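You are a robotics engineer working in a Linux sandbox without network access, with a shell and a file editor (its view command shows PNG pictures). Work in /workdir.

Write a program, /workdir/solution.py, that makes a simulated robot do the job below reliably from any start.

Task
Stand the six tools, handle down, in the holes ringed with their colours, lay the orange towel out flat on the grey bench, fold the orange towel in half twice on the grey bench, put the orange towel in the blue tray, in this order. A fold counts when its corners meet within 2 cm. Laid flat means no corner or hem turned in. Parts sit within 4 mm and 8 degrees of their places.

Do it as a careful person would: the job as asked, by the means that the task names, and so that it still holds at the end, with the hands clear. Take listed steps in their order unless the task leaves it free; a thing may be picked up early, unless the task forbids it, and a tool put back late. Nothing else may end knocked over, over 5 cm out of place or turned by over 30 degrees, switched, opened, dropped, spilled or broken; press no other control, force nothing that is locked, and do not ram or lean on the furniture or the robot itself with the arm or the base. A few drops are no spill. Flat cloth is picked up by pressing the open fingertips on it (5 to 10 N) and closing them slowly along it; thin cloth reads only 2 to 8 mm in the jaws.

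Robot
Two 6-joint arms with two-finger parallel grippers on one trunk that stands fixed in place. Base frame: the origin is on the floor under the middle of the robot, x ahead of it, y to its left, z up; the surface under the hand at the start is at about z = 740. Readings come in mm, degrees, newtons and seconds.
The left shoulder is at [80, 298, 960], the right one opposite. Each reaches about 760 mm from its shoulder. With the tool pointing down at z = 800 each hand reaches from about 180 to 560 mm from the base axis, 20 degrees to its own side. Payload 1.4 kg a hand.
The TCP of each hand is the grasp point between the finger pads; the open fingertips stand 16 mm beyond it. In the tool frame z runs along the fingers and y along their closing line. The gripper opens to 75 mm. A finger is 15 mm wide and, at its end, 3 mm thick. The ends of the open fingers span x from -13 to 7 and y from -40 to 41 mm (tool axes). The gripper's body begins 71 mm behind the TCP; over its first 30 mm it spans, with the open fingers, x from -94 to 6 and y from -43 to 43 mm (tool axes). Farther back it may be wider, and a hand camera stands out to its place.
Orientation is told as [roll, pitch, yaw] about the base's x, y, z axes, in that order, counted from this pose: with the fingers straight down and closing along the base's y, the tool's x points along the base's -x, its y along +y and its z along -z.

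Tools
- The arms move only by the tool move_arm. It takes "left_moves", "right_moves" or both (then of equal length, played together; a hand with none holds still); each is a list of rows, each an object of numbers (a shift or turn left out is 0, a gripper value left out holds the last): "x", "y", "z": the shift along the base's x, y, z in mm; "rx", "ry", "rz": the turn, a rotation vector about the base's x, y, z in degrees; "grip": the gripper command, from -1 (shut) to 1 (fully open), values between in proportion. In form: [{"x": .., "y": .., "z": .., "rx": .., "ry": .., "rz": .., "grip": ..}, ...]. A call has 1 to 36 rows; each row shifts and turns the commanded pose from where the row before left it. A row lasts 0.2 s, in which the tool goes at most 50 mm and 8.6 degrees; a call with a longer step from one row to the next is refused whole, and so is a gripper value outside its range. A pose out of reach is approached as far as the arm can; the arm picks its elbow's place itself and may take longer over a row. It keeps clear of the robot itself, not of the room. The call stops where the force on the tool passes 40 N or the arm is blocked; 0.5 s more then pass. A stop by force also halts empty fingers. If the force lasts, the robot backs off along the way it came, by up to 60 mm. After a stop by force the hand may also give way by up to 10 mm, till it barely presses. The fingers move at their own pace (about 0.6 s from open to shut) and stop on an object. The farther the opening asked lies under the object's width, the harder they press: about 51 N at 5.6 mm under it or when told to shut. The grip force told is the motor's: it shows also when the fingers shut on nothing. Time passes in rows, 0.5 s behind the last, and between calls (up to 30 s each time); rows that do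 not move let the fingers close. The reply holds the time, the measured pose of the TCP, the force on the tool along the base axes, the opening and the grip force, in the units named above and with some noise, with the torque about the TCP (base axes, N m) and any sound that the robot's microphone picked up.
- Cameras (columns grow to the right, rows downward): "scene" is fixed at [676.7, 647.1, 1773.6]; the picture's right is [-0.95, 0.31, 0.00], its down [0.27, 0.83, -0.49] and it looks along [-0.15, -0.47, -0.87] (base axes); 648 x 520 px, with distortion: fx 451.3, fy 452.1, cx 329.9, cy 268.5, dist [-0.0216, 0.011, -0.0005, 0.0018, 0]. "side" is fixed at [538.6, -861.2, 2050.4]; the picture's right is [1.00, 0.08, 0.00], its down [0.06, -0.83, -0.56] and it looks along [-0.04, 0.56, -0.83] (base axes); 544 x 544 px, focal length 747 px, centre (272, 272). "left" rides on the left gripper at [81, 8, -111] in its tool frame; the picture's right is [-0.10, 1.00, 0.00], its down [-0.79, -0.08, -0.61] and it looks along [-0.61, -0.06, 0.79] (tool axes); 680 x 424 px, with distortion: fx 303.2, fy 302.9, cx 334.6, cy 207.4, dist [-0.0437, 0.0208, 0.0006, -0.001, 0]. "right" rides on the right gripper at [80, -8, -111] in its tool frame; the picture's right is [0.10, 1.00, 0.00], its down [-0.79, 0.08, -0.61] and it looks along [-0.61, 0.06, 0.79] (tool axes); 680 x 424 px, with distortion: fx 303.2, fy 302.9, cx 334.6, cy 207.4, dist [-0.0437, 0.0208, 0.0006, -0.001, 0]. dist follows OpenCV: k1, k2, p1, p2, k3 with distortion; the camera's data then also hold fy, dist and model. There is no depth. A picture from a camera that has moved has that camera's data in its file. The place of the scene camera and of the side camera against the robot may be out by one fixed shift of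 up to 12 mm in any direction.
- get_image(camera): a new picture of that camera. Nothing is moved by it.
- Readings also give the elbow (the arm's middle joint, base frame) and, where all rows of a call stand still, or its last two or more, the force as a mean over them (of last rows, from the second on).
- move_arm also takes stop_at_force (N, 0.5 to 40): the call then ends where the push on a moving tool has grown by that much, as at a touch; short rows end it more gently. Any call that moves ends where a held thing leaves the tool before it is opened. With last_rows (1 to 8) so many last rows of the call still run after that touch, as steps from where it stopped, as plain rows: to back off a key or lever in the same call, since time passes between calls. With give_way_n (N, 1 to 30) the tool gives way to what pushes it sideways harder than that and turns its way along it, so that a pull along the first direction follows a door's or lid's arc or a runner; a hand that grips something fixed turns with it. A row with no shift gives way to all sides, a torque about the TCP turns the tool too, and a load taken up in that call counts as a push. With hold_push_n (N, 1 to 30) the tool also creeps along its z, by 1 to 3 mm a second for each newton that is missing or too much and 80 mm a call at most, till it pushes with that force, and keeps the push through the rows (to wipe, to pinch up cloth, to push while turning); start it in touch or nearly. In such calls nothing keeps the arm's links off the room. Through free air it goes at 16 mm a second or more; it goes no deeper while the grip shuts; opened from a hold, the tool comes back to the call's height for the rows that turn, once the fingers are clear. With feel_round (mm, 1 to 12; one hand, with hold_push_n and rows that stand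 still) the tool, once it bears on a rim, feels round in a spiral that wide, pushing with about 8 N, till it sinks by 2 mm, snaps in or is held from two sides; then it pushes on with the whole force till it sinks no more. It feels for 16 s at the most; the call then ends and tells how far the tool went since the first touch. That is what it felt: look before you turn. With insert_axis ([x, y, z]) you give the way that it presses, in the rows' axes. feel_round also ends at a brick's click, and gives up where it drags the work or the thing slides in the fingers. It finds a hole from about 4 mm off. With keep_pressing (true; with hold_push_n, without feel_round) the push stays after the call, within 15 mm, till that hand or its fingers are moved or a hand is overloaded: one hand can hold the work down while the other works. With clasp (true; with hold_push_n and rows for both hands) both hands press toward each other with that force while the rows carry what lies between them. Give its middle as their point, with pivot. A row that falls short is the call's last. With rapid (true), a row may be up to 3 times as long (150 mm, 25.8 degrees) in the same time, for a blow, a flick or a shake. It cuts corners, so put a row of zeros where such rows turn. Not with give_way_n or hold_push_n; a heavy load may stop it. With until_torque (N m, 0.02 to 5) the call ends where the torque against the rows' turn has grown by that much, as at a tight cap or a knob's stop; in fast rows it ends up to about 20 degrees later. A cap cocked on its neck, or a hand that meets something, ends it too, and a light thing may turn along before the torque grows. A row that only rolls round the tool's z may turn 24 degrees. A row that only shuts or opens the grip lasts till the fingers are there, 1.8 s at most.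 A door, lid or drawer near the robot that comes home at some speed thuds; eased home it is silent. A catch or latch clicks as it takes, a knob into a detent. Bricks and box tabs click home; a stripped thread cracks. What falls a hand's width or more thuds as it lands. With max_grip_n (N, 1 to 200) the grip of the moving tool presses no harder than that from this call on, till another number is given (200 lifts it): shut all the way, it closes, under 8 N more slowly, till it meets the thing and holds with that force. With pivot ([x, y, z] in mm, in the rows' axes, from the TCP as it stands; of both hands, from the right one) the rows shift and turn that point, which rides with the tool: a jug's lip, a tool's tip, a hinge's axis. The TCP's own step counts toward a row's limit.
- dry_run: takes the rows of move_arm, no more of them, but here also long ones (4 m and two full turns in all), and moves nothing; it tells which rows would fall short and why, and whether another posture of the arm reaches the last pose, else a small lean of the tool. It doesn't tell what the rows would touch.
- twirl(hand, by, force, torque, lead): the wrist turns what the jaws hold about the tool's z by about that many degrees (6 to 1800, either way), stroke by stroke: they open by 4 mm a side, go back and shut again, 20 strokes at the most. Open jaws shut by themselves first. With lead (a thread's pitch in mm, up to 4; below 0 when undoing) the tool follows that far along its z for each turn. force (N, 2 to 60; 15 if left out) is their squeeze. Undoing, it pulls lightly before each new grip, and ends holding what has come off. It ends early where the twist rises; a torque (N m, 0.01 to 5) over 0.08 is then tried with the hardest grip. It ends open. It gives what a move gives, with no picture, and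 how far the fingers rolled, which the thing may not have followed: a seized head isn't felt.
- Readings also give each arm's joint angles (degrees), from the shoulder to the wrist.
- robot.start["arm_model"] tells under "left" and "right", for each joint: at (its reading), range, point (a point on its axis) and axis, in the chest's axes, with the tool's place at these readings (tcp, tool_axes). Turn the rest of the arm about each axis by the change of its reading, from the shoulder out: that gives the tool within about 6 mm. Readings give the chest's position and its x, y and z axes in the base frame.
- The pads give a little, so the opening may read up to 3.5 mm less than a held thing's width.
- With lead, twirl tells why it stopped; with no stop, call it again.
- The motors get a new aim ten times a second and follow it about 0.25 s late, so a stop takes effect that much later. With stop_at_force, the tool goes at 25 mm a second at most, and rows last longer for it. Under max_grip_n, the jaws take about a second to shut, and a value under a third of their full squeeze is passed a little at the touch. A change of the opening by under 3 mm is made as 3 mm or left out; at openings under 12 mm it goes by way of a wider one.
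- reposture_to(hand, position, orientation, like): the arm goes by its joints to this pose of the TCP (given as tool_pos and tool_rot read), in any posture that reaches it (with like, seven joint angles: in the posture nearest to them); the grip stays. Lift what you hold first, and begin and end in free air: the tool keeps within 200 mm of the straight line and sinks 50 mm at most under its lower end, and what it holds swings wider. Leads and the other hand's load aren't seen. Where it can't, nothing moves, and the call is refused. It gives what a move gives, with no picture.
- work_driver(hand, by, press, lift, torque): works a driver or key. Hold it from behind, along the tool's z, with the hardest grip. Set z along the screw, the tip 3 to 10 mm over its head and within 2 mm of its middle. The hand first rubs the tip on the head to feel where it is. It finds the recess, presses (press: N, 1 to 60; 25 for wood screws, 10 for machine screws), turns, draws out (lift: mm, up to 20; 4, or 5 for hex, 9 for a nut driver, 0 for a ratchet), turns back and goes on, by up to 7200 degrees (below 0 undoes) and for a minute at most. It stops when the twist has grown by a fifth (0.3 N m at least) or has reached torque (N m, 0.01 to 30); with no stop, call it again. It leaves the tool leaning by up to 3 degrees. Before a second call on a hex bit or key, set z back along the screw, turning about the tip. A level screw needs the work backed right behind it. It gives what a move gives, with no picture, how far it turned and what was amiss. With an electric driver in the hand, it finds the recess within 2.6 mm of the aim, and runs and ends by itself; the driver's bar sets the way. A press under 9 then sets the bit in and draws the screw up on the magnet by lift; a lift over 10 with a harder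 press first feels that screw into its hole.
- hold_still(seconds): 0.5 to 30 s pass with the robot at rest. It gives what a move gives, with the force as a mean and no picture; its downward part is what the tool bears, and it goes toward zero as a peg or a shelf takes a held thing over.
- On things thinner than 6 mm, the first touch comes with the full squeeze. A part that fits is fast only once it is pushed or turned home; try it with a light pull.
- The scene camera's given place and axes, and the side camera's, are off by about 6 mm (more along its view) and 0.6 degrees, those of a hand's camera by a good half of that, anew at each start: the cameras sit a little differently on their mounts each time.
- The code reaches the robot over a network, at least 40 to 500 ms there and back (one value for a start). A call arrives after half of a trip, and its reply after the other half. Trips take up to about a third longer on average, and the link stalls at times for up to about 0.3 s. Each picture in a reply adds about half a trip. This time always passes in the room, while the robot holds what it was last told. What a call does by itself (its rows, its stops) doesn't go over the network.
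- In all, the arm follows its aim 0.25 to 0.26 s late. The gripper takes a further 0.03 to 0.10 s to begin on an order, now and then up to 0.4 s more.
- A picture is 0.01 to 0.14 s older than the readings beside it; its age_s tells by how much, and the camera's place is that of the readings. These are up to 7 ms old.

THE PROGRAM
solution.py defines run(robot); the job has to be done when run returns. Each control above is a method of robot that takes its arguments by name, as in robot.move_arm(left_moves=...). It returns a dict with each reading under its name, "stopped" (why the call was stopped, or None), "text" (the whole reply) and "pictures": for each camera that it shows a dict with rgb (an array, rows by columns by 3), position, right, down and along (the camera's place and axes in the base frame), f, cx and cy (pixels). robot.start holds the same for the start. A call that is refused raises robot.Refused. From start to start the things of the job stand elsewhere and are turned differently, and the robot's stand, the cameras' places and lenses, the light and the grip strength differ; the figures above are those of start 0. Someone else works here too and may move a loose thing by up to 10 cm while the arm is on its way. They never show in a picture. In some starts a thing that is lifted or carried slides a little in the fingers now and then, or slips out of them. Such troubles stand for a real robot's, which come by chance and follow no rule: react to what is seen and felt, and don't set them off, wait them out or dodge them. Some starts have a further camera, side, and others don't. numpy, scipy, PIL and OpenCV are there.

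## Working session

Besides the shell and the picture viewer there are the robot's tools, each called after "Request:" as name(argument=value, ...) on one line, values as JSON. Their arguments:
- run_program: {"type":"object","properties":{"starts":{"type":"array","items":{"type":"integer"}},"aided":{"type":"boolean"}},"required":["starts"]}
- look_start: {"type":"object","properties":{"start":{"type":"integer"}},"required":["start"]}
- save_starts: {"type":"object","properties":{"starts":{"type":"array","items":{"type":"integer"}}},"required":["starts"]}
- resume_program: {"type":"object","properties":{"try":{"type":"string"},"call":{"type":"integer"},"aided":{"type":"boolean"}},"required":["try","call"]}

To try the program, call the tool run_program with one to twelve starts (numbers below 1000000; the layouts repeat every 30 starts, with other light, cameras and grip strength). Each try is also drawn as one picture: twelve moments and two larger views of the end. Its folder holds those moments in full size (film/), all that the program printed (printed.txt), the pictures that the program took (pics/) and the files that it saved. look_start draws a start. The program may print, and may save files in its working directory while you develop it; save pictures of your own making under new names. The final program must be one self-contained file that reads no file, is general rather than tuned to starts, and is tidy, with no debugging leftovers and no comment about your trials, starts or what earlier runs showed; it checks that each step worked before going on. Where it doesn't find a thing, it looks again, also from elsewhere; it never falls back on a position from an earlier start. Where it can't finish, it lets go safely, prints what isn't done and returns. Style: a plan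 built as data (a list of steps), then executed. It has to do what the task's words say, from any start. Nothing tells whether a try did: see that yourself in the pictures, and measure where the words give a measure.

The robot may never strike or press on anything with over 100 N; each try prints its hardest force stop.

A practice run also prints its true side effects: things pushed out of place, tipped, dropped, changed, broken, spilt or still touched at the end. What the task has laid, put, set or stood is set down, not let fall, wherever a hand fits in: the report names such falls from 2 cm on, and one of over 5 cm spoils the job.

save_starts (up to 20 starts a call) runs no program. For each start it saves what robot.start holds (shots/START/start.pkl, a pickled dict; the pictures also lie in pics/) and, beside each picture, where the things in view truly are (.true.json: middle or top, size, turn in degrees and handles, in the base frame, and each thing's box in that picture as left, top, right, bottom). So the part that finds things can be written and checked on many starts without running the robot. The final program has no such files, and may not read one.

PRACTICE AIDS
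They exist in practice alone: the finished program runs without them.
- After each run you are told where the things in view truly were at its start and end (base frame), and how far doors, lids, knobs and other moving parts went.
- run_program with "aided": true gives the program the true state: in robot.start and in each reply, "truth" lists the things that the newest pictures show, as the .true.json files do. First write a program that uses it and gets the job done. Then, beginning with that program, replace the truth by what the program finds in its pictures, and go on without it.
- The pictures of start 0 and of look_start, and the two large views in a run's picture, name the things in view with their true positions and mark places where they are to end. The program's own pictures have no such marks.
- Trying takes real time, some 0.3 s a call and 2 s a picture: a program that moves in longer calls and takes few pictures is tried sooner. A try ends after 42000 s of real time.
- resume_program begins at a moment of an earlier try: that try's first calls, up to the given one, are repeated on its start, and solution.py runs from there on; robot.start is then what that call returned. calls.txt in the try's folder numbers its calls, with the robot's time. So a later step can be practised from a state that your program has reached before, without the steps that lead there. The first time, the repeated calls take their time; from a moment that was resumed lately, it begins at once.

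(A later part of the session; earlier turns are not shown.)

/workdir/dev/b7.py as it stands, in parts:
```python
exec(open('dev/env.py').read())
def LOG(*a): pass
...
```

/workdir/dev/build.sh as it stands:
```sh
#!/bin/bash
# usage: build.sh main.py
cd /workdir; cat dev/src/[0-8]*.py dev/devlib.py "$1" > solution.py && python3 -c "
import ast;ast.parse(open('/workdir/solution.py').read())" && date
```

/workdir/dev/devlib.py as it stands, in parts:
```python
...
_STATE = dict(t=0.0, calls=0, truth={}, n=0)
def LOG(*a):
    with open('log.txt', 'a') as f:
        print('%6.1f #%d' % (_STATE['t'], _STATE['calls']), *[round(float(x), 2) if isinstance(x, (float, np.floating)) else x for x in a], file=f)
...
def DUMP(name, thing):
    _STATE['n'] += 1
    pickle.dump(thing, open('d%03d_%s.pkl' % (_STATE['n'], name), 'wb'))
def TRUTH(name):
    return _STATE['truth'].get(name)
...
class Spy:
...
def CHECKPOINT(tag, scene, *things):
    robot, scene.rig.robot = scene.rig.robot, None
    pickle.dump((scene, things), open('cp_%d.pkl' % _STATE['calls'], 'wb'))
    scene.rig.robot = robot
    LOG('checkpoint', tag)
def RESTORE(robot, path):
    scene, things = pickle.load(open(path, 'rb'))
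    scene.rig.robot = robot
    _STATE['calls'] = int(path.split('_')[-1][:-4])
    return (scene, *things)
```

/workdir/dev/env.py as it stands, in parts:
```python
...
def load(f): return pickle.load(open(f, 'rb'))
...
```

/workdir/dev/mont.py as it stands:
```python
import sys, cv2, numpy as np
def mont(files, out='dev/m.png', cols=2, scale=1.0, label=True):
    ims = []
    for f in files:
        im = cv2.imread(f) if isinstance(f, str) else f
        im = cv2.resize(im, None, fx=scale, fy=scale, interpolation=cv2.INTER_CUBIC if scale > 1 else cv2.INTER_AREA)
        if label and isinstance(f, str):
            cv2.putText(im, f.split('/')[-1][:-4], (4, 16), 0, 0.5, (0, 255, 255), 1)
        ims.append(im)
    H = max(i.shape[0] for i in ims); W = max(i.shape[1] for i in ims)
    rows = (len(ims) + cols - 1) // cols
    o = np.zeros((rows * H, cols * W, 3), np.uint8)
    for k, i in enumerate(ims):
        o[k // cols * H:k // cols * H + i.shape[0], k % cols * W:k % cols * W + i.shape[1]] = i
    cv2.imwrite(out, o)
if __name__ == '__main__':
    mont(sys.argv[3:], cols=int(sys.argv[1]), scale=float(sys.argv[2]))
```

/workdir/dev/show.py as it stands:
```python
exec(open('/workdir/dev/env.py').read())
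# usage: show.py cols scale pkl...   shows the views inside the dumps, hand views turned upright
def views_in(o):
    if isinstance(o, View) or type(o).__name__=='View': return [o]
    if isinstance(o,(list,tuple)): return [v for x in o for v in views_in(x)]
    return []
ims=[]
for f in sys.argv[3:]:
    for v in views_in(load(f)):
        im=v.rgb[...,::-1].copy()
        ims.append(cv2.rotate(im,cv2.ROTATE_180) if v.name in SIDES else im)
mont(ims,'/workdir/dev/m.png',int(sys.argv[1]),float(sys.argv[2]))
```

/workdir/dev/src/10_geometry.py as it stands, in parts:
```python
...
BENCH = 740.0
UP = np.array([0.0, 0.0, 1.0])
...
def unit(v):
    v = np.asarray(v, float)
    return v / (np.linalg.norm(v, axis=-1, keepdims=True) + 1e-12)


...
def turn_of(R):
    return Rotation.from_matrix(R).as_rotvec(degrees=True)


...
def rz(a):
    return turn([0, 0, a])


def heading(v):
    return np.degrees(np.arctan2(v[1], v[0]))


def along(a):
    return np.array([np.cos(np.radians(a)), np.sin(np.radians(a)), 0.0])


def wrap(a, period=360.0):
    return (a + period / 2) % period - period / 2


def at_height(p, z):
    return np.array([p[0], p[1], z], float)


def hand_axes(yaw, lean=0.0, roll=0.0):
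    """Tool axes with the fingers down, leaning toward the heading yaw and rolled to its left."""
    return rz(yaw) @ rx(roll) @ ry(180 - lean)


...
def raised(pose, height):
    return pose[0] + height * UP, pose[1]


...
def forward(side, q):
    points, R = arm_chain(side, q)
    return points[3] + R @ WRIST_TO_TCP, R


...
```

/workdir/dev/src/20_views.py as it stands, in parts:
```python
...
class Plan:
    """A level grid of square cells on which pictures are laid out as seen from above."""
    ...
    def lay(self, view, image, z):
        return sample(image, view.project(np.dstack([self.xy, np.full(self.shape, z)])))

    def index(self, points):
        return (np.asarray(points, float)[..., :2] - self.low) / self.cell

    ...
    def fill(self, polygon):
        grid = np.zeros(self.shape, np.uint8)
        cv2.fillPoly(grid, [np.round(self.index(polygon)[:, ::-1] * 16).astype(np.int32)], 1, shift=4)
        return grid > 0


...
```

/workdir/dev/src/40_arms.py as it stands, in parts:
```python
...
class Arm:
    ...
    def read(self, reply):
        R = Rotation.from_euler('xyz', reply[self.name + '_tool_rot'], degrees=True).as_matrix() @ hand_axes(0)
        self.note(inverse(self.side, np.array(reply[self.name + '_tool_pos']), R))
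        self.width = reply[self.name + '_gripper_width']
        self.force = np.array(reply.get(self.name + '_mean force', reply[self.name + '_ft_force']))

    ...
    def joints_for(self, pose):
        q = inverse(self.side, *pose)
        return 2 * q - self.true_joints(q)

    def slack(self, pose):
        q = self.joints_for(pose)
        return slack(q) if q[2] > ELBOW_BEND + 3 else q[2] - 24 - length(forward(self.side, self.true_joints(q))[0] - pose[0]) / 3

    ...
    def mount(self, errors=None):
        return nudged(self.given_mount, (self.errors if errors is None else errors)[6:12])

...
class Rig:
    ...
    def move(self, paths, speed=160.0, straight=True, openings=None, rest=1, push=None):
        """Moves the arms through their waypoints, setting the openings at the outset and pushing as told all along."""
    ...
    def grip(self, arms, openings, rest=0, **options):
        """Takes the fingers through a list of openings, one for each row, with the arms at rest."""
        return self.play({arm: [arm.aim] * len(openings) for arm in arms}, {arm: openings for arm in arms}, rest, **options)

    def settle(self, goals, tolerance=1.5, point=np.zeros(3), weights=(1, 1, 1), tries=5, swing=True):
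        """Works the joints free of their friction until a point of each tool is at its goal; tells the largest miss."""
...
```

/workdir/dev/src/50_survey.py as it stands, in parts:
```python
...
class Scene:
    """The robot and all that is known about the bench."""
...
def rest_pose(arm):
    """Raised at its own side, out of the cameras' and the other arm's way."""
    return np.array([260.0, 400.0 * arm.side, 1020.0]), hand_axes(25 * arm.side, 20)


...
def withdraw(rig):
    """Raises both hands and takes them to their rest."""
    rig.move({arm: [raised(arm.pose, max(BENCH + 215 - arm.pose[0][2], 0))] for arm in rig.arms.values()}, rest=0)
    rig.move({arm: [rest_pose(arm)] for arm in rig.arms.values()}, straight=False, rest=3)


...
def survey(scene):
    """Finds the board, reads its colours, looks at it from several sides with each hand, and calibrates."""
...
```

View /workdir/dev/m.png

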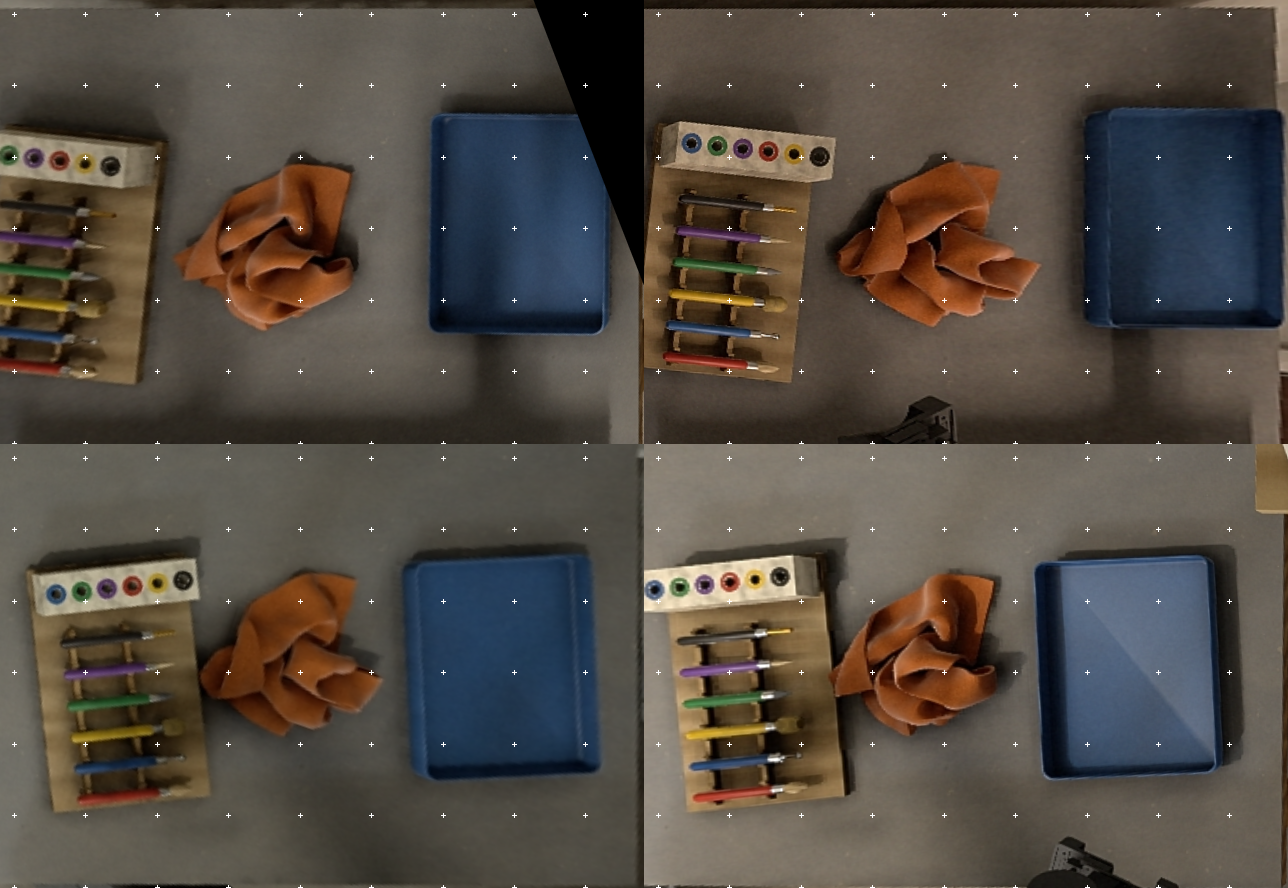

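```bash
cd /workdir && cat > dev/src/70_cloth.py <<'E'


# ---------------------------------------------------------------- handling cloth

def tip_depth(R):
    """How far the lowest corner of a fingertip lies under the TCP."""
    return max(-(R @ [x, 0, 16])[2] for x in (-7, 7))


def tips_at(point, R):
    """The pose in which the fingertips' ends are at this point."""
    tip = R @ [0, 0, 16.0]
    return point - [tip[0], tip[1], -tip_depth(R)], R


def pinch(rig, grips, opening=40.0, force=6.0):
    """Presses the open fingertips on the cloth and closes them slowly; grips gives each arm's pose in touch with the bench."""
    rig.move({arm: [raised(pose, 22)] for arm, pose in grips.items()}, openings=dict.fromkeys(grips, opening), rest=2)
    rig.settle({arm: raised(pose, 22) for arm, pose in grips.items()}, 2.5, weights=(1, 1, 0.3), tries=2)
    rig.move({arm: [raised(pose, 3)] for arm, pose in grips.items()}, speed=45, rest=1)
    LOG('  touch', *[x for arm, pose in grips.items() for x in (arm.pose[0] - pose[0], arm.force)])
    rig.move({arm: [raised(pose, 1)] for arm, pose in grips.items()}, push=-force * UP, rest=2)
    LOG('  press', *[x for arm, pose in grips.items() for x in (arm.pose[0] - pose[0], arm.force)])
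    rig.grip(list(grips), list(np.linspace(opening, 13, 7)[1:]) + [0], rest=2)
    LOG('  shut', *[x for arm, pose in grips.items() for x in (arm.pose[0] - pose[0], arm.force, arm.width)])
E
cat >> dev/devlib.py <<'E'
def TOWEL():
    o = TRUTH('orange towel')
    return np.array(o['own_corners'])
def SNAP(rig, tag, names=None):
    views = [rig.look(n) for n in (names or rig.fixed)]
    DUMP(tag, views)
    o = TRUTH('orange towel') or {}
    LOG('SNAP', _STATE['n'], tag, np.array(o.get('own_corners', [])).astype(int).tolist(), o.get('lies_open'), o.get('top_z'), {k: v for k, v in o.items() if k not in ('name', 'centre', 'corners', 'own_corners', 'lies_open', 'top_z', 'box')})
    return views
E
cat > dev/t3.py <<'E'

def run(robot):
    robot = Spy(robot)
    scene = Scene(robot); rig = scene.rig; L, R = rig.left, rig.right
    survey(scene)
    withdraw(rig)
    SNAP(rig, 'start')
    CHECKPOINT('surveyed', scene)
    c = TOWEL()[2]
    pose = tips_at(at_height(c + 26 * along(130), BENCH), hand_axes(40, 25))
    LOG(R.slack(pose))
    rig.move({R: [raised(pose, 100)]}, straight=False, rest=3)
    SNAP(rig, 'hover', ['right'])
    pinch(rig, {R: pose}, 45)
    SNAP(rig, 'shut', ['right'])
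    rig.move({R: [raised(pose, 60)]}, speed=80, rest=3)
    LOG(R.width)
    SNAP(rig, 'lifted', ['right'])
    rig.move({R: [(np.array([480., 0, 1000]), hand_axes(35, 35)), (np.array([450., 0, 1240]), hand_axes(35, 60))]}, rest=8)
    LOG(R.width, R.pose[0], R.force)
    A = hand_axes(-50, 62)
    look = np.array([450., 0, 1030]) - 440 * A @ unit([-0.55, 0, 0.83]) - A @ L.mount()[0], A
    LOG(L.slack(look))
    rig.move({L: [look]}, straight=False, rest=4)
    SNAP(rig, 'hang', ['left', 'scene', 'side'])
    CHECKPOINT('hang', scene)
E
dev/build.sh dev/t3.py
```

```text
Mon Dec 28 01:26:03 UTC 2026
```

Request:
run_program(starts=[6], aided=true)

```text
start 6: the program ran to its end; ended at 83 s after 46 calls; force stops 0; side effects: class towel is still touched; picture: runs/011_start6/film.png
truly, at the start (base frame, mm): tool stand middle [601.0, 297.0, 772.0], turned -96.0 degrees; red mop brush middle [318.0, 330.0, 770.0], turned -6.0 degrees; blue ball stylus middle [361.0, 327.0, 770.0], turned -6.0 degrees; yellow sponge stick middle [403.0, 322.0, 770.0], turned -6.0 degrees; green rubber shaper middle [447.0, 320.0, 770.0], turned -6.0 degrees; purple liner brush middle [489.0, 312.0, 770.0], turned -6.0 degrees; black hole punch middle [532.0, 307.0, 770.0], turned -6.0 degrees; orange towel middle [459.0, 23.0, 762.0], its own corners [[385.0, 69.0, 743.0], [453.0, -39.0, 745.0], [578.0, -75.0, 747.0], [444.0, 84.0, 764.0]], 30% lying open; grey bench top [480.0, 15.0, 740.0], turned -90.0 degrees; blue tray top [511.0, -317.0, 744.0], turned -91.0 degrees; tool board middle [466.0, 312.0, 754.0], turned -96.0 degrees
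truly, at the end (base frame, mm): tool stand middle [601.0, 297.0, 772.0], turned -96.0 degrees; red mop brush middle [318.0, 330.0, 770.0], turned -6.0 degrees; blue ball stylus middle [361.0, 327.0, 770.0], turned -6.0 degrees; yellow sponge stick middle [403.0, 322.0, 770.0], turned -6.0 degrees; green rubber shaper middle [447.0, 320.0, 770.0], turned -6.0 degrees; purple liner brush middle [489.0, 312.0, 770.0], turned -6.0 degrees; black hole punch middle [532.0, 307.0, 770.0], turned -6.0 degrees; orange towel middle [445.0, 0.0, 943.0], its own corners [[484.0, 36.0, 743.0], [478.0, -58.0, 828.0], [452.0, -16.0, 1182.0], [499.0, -11.0, 911.0]], 10% lying open; grey bench top [480.0, 15.0, 740.0], turned -90.0 degrees; blue tray top [511.0, -317.0, 744.0], turned -91.0 degrees; tool board middle [466.0, 312.0, 754.0], turned -96.0 degrees
```

```bash
cd /workdir; R=$(ls -d runs/* | tail -1); grep -v sight $R/log.txt | cut -c1-200; python3 dev/show.py 3 0.7 $R/d00[2-5]*.pkl
```

```text
  46.6 #27 survey 14 sslrrrrrrlllll 2 [467.  313.5 740. ] -6.02 cost 120.91 130 {'left': array([-0.4, -0.4,  0.3, -0.6, -1.6, -1.1,  0.5,  2.5,  1.9, -0.2,  0.2,  0.1,  0.1]), 'right': array([ 0.1,  0
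  56.5 #31 SNAP 1 start [[385, 69, 743], [453, -39, 745], [578, -75, 747], [444, 84, 764]] 0.3 806.0 {}
  56.5 #31 checkpoint surveyed
  56.5 #31 37.34
  60.9 #33 SNAP 2 hover [[385, 69, 743], [453, -39, 745], [578, -75, 747], [444, 84, 764]] 0.3 806.0 {}
  64.8 #36   touch [3.4 3.5 8.3] [-1.7 -0.6  1.1]
  66.2 #37   press [-2.2  0.4 -3.6] [-3.9 -1.8  4.3]
  70.6 #38   shut [-3.1 -0.3 -3.8] [-2.1 -0.7  5.8] 2.5
  70.6 #39 SNAP 3 shut [[384, 69, 743], [453, -39, 745], [564, -62, 742], [453, 82, 760]] 0.31 806.0 {}
  72.8 #40 2.5
  72.8 #41 SNAP 4 lifted [[384, 69, 743], [453, -39, 744], [566, -72, 807], [453, 83, 760]] 0.31 813.0 {}
  78.1 #42 2.5 [ 451.1   -2.3 1194. ] [-1.7 -2.1 -2.8]
  78.1 #42 9.54
  82.2 #46 SNAP 5 hang [[484, 36, 743], [479, -58, 828], [452, -16, 1182], [499, -11, 911]] 0.1 1194.0 {}
  82.2 #46 checkpoint hang
```

View /workdir/dev/m.png

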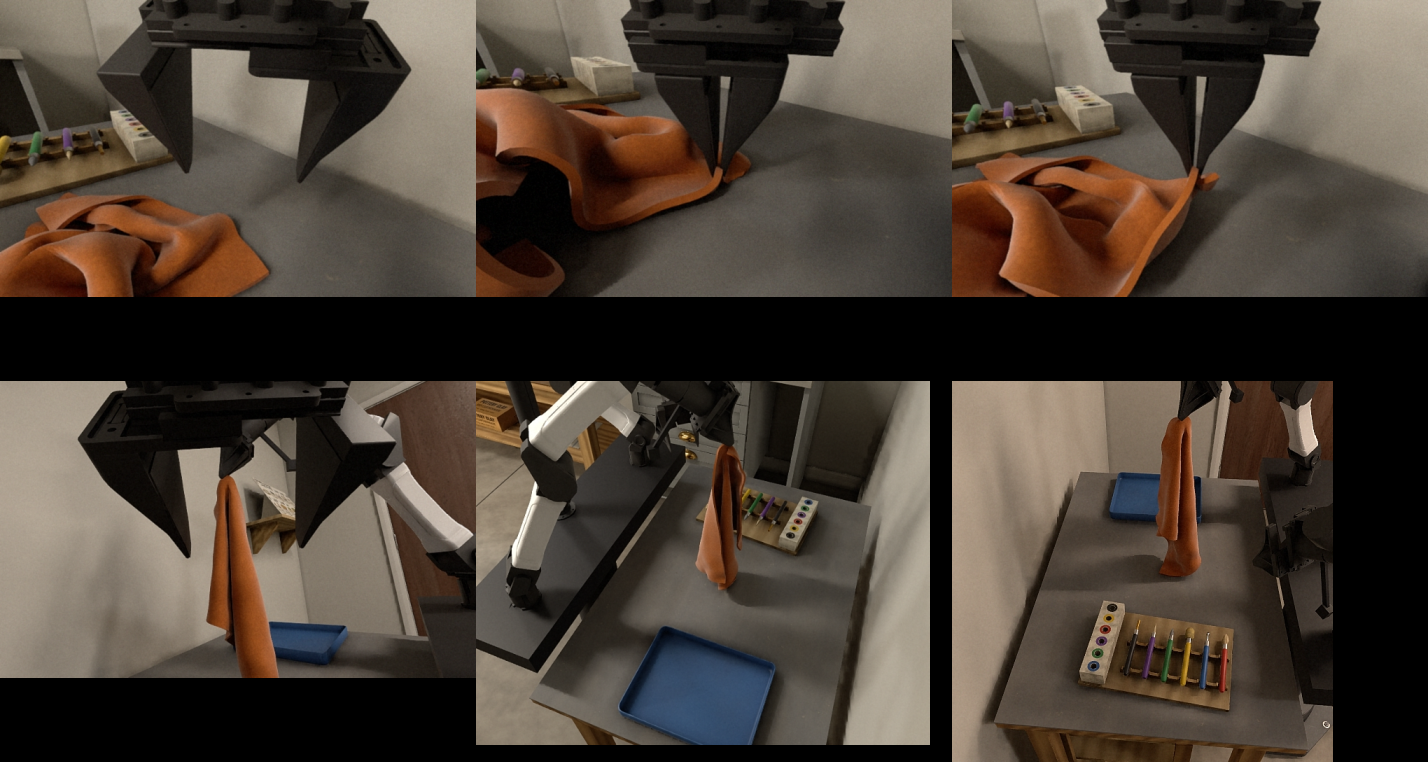

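```bash
cd /workdir && cat > dev/lay.py <<'E'
def layout(n):
    t=json.load(open(f'/workdir/shots/{n}/pics/000_scene.true.json')); t=t if isinstance(t,list) else t['things']
    b=[o for o in t if o['name']=='tool board'][0]; tr=[o for o in t if o['name']=='blue tray'][0]; be=[o for o in t if o['name']=='grey bench'][0]
    c=lambda o: np.array(o.get('centre',o.get('top'))[:2])
    return (c(b),wrap(b['yaw']+90,180)),(c(tr),wrap(tr['yaw']+90,180)),c(be)
def rect(c,yaw,hx,hy): return (np.array([[-hx,-hy,0],[hx,-hy,0],[hx,hy,0],[-hx,hy,0]])@rz(yaw).T)[:,:2]+c
E
cat > dev/b8.py <<'E'
exec(open('dev/env.py').read()); exec(open('dev/lay.py').read())
from scipy.ndimage import distance_transform_edt as edt
plan=Plan((50,-620),(950,550),4.0); ims=[]
for n in range(20):
    (b,by),(t,ty),be=layout(n)
    B,T,E=plan.fill(rect(b,by,170,110)),plan.fill(rect(t,ty,150,120)),plan.fill(rect(be,0,325,485))
    occ=B|T|~E
    sd=(edt(~occ)-edt(occ))*4
    res=[]
    for base in (0,90):
      best=(-99,)
      for yaw in range(base-24,base+25,4):
        k=np.zeros((131,131),np.uint8); cv2.fillPoly(k,[np.round(rect(np.zeros(2),yaw,190,150)[:,::-1]/4+65).astype(np.int32)],1)
        m=cv2.erode(sd.astype(np.float32),k,borderValue=-99); m[plan.xy[...,0]>500]=-99
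        i=np.unravel_index(m.argmax(),m.shape); best=max(best,(round(float(m[i])),yaw,*plan.xy[i].astype(int).tolist()))
      res.append(best)
    print(n,'bench',be,'board',b,by,'tray',t,ty,res)
    im=np.dstack([T*200+E*50,E*50+B*120,E*50+B*200]).astype(np.uint8).copy()
    cv2.polylines(im,[np.round(plan.index(rect(np.array(res[0][2:]),res[0][1],190,150))[:,::-1]).astype(np.int32)],True,(0,128,255))
    for s in (1,-1): cv2.circle(im,tuple(plan.index([60,300*s])[::-1].astype(int)),4,(255,255,255),-1)
    im=im[::-1,::-1].copy(); cv2.putText(im,str(n),(5,15),0,.5,(255,255,255)); ims.append(im)
mont(ims,'dev/m.png',5,0.9)
E
python3 dev/b8.py
```

```text
0 bench [530.  15.] board [486. 256.] 6.0 tray [ 510. -268.] 3.0 [(-12, 4, 414, -8), (-51, 90, 306, -8)]
1 bench [530. -35.] board [491. 231.] -9.0 tray [ 501. -352.] 1.0 [(16, 0, 406, -64), (-16, 90, 338, -56)]
2 bench [530. -85.] board [396. 255.] -3.0 tray [ 507. -406.] -2.0 [(60, 0, 450, -72), (20, 90, 370, -72)]
3 bench [480. -85.] board [392. 251.] -8.0 tray [ 564. -375.] -2.0 [(36, 0, 374, -64), (-4, 90, 298, -60)]
4 bench [530.  15.] board [480. 339.] 3.0 tray [ 431. -328.] 4.0 [(61, 4, 474, 12), (24, 94, 394, 8)]
5 bench [480.  15.] board [365. 245.] -3.0 tray [ 373. -318.] -5.0 [(12, 0, 498, -32), (-32, 90, 270, -28)]
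6 bench [480.  15.] board [466. 312.] -6.0 tray [ 511. -317.] -1.0 [(44, 0, 382, -4), (8, 90, 306, 0)]
7 bench [480. -35.] board [446. 272.] 8.0 tray [ 352. -332.] -9.0 [(20, 8, 486, -8), (-14, 90, 498, -32)]
8 bench [530. -35.] board [435. 248.] -20.0 tray [ 479. -308.] -4.0 [(-13, -4, 426, -40), (-40, 90, 314, -28)]
9 bench [530. -35.] board [502. 260.] 20.0 tray [ 441. -336.] 11.0 [(8, 12, 482, -40), (-32, 102, 362, -64)]
10 bench [480.  15.] board [423. 340.] 3.0 tray [ 413. -296.] 17.0 [(32, 4, 382, 36), (-4, 98, 326, 24)]Traceback (most recent call last):
  File "/workdir/dev/b8.py", line 5, in <module>
    (b,by),(t,ty),be=layout(n)
                     ~~~~~~^^^
  File "<string>", line 3, in layout
IndexError: list index out of range
```

View /workdir/dev/m.png

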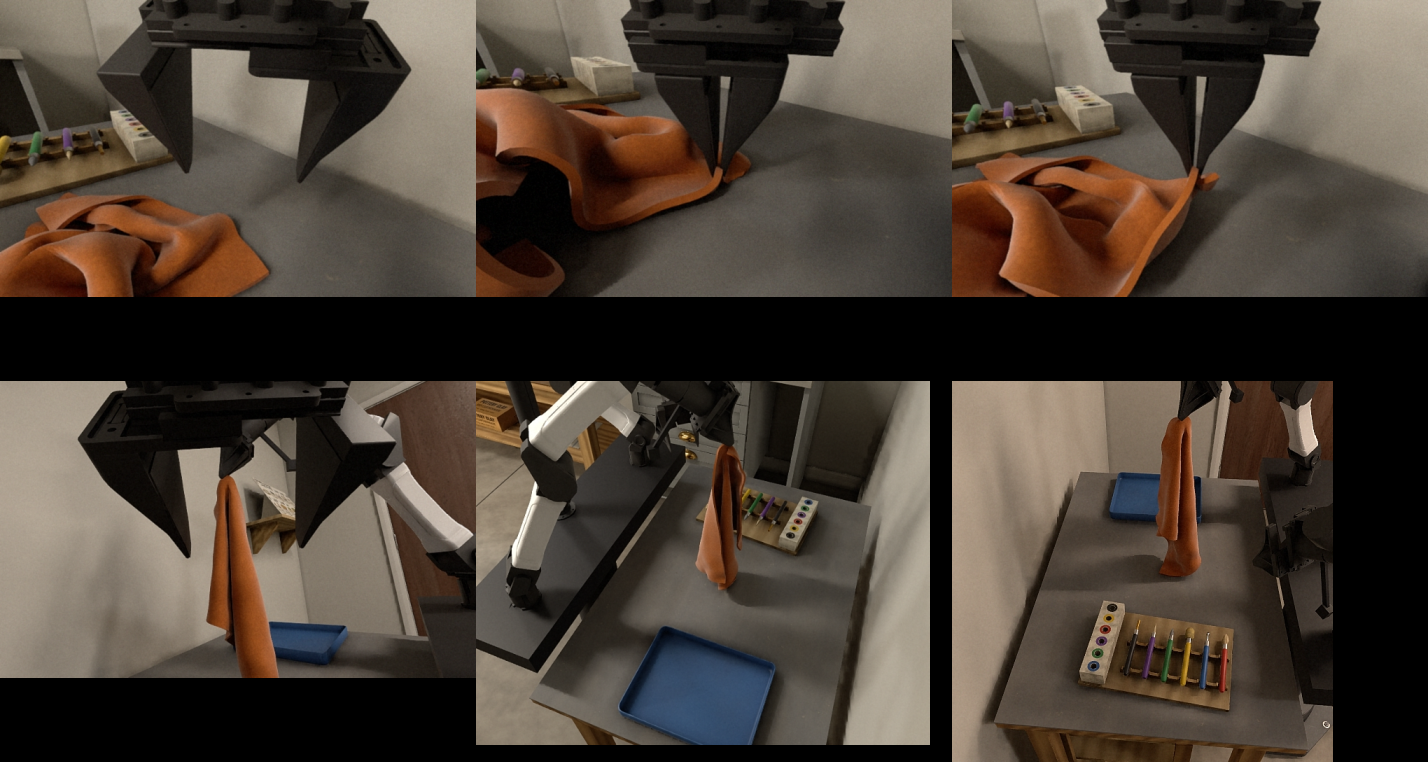

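View /workdir/start0/pics/000_scene.png

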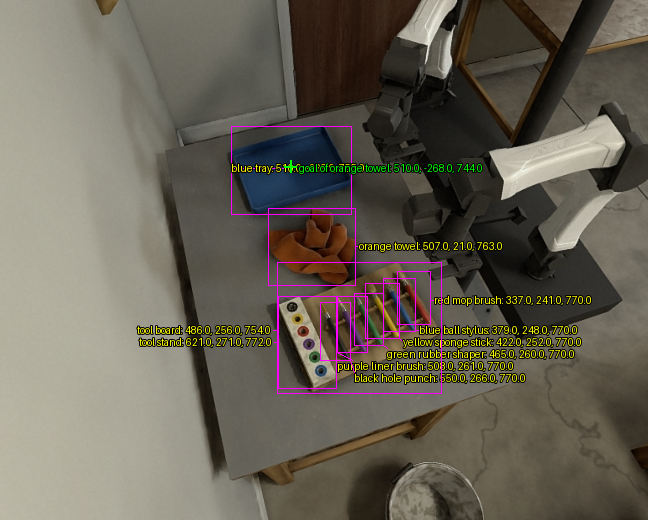

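```bash
cd /workdir && cat > dev/t3.py <<'E'

def two(rig, a, b, Ra, Rb):
    return {rig.left: (np.array(a, float), Ra), rig.right: (np.array(b, float), Rb)}
def go(rig, poses, **k):
    LOG('   slack', [round(a.slack(p)) for a, p in poses.items()])
    rig.move({a: [p] for a, p in poses.items()}, **k)
def run(robot):
    robot = Spy(robot)
    scene, = RESTORE(robot, '/workdir/runs/011_start6/cp_46.pkl'); rig = scene.rig; L, R = rig.left, rig.right
    # probe the robot's own stand
    for x, lean in ((260, 0), (230, 0), (200, 0), (170, 0)):
        goal = forward(1, L.joints_for(tips_at(np.array([x, 150., 740]), hand_axes(0, lean)))); now = forward(1, L.aim)
        mid = goal[0] + [60, 0, 200], goal[1]
        rows = [dict(zip(('x', 'y', 'z', 'rx', 'ry', 'rz'), np.append(b[0] - a[0], turn_of(b[1] @ a[1].T)).tolist())) for a, b in ((now, mid), (mid, goal))]
        LOG(x, robot.dry_run(left_moves=rows)['text'][:300])
    go(rig, {L: rest_pose(L), R: (np.array([470., 20, 1250]), hand_axes(35, 80))}, rest=5)
    SNAP(rig, 'hang', ['scene'])
    go(rig, {R: (np.array([440., -110, 1090]), hand_axes(25, 60))}, speed=110, rest=2)
    go(rig, {R: (np.array([420., -200, 1020]), hand_axes(15, 50))}, speed=110, rest=4)
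    SNAP(rig, 'trail')
    c = TOWEL()[0]; inward = heading(R.pose[0] - c)
    LOG('inward', inward)
    pose = tips_at(at_height(c + 14 * along(inward), BENCH), hand_axes(wrap(inward + 90 + 30, 180) - 30, 15))
    go(rig, {L: raised(pose, 80)}, straight=False, rest=3)
    SNAP(rig, 'hover', ['left'])
    pinch(rig, {L: pose}, 45)
    SNAP(rig, 'shut', ['left'])
    go(rig, {L: raised(pose, 80)}, rest=0)
    go(rig, two(rig, [450, 150, 1080], [450, -230, 1080], hand_axes(-25, 45), hand_axes(25, 45)))
    go(rig, two(rig, [450, 200, 1080], [450, -245, 1080], hand_axes(-25, 45), hand_axes(25, 45)), rest=5)
    LOG(L.pose[0], R.pose[0], L.force, R.force, L.width, R.width)
    SNAP(rig, 'diagonal')
    CHECKPOINT('diagonal', scene)
E
dev/build.sh dev/t3.py
```

```text
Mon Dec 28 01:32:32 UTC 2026
```

Request:
resume_program(try="runs/011_start6", call=46, aided=true)

```text
start 6: the program ran to its end; ended at 123 s after 24 calls; force stops 0; side effects: class towel is still touched; picture: runs/012_start6/film.png
truly, at the start (base frame, mm): tool stand middle [601.0, 297.0, 772.0], turned -96.0 degrees; red mop brush middle [318.0, 330.0, 770.0], turned -6.0 degrees; blue ball stylus middle [361.0, 327.0, 770.0], turned -6.0 degrees; yellow sponge stick middle [403.0, 322.0, 770.0], turned -6.0 degrees; green rubber shaper middle [447.0, 320.0, 770.0], turned -6.0 degrees; purple liner brush middle [489.0, 312.0, 770.0], turned -6.0 degrees; black hole punch middle [532.0, 307.0, 770.0], turned -6.0 degrees; orange towel middle [459.0, 23.0, 762.0], its own corners [[385.0, 69.0, 743.0], [453.0, -39.0, 745.0], [578.0, -75.0, 747.0], [444.0, 84.0, 764.0]], 30% lying open; grey bench top [480.0, 15.0, 740.0], turned -90.0 degrees; blue tray top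 [511.0, -317.0, 744.0], turned -91.0 degrees; tool board middle [466.0, 312.0, 754.0], turned -96.0 degrees
truly, at the end (base frame, mm): tool stand middle [601.0, 297.0, 772.0], turned -96.0 degrees; red mop brush middle [318.0, 330.0, 770.0], turned -6.0 degrees; blue ball stylus middle [361.0, 327.0, 770.0], turned -6.0 degrees; yellow sponge stick middle [403.0, 322.0, 770.0], turned -6.0 degrees; green rubber shaper middle [447.0, 320.0, 770.0], turned -6.0 degrees; purple liner brush middle [489.0, 312.0, 770.0], turned -6.0 degrees; black hole punch middle [532.0, 307.0, 770.0], turned -6.0 degrees; orange towel middle [443.0, -31.0, 984.0], its own corners [[459.0, 192.0, 1065.0], [442.0, 40.0, 849.0], [443.0, -261.0, 1060.0], [484.0, -106.0, 824.0]], 21% lying open; grey bench top [480.0, 15.0, 740.0], turned -90.0 degrees; blue tray top [511.0, -317.0, 744.0], turned -91.0 degrees; tool board middle [466.0, 312.0, 754.0], turned -96.0 degrees; blue tray middle [511.0, -317.0, 755.0], turned -91.0 degrees
```

```bash
cd /workdir; R=$(ls -d runs/* | tail -1); echo $R; grep -v sight $R/log.txt | cut -c1-330; python3 dev/show.py 4 0.6 $R/d00[2-5]*.pkl
```

```text
runs/012_start6
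  82.5 #47 260 every row is in reach
  82.5 #48 230 every row is in reach
  82.5 #49 200 every row is in reach
  82.5 #50   REPLY {'left hand would fall short': "row 2 (row 2: the arm would meet the robot's body; short by 13.0 mm and 0.0 degrees; no clear posture reaches the last pose from here; it does with the tool turned by [-10.0, 11.0, 0.0] degrees about the base axes)"}
  82.5 #50 170 left hand would fall short: row 2 (row 2: the arm would meet the robot's body; short by 13.0 mm and 0.0 degrees; no clear posture reaches the last pose from here; it does with the tool turned by [-10.0, 11.0, 0.0] degrees about the base axes)
  82.5 #50    slack [20, 42]
  87.2 #52 SNAP 1 hang [[484, 30, 748], [500, -35, 868], [480, 8, 1228], [523, 8, 960]] 0.1 1236.0 {}
  87.2 #52    slack [53]
  90.4 #53    slack [48]
  93.0 #56 SNAP 2 trail [[500, 26, 743], [416, -141, 742], [411, -214, 1006], [430, -193, 743]] 0.26 1016.0 {}
  93.0 #56 inward -110.32
  93.0 #56    slack [24]
  97.5 #58 SNAP 3 hover [[500, 26, 743], [416, -141, 742], [411, -214, 1006], [430, -193, 743]] 0.26 1015.0 {}
 102.6 #62   touch [-0.4 -0.6  3.9] [-0.4  0.1  1. ]
 103.8 #63   press [-0.9  0.3  1.1] [-4.4  2.9  6.2]
 116.8 #64   shut [0.2 1.3 1. ] [-5.   2.8  6.5] 4.8
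 116.8 #65 SNAP 4 shut [[495, 15, 743], [428, -125, 742], [409, -216, 1006], [430, -193, 743]] 0.25 1015.0 {}
 116.8 #65    slack [24]
 118.2 #66    slack [44, 42]
 120.8 #67    slack [43, 41]
 122.8 #68 [ 448.9  197.1 1078.1] [ 448.9 -242.7 1082.7] [ 3.4 -1.4  1.4] [ 0.6  1.3 -2. ] 4.8 2.5
 122.8 #70 SNAP 5 diagonal [[459, 192, 1065], [443, 40, 849], [443, -261, 1060], [484, -106, 824]] 0.21 1080.0 {}
 122.8 #70 checkpoint diagonal
```

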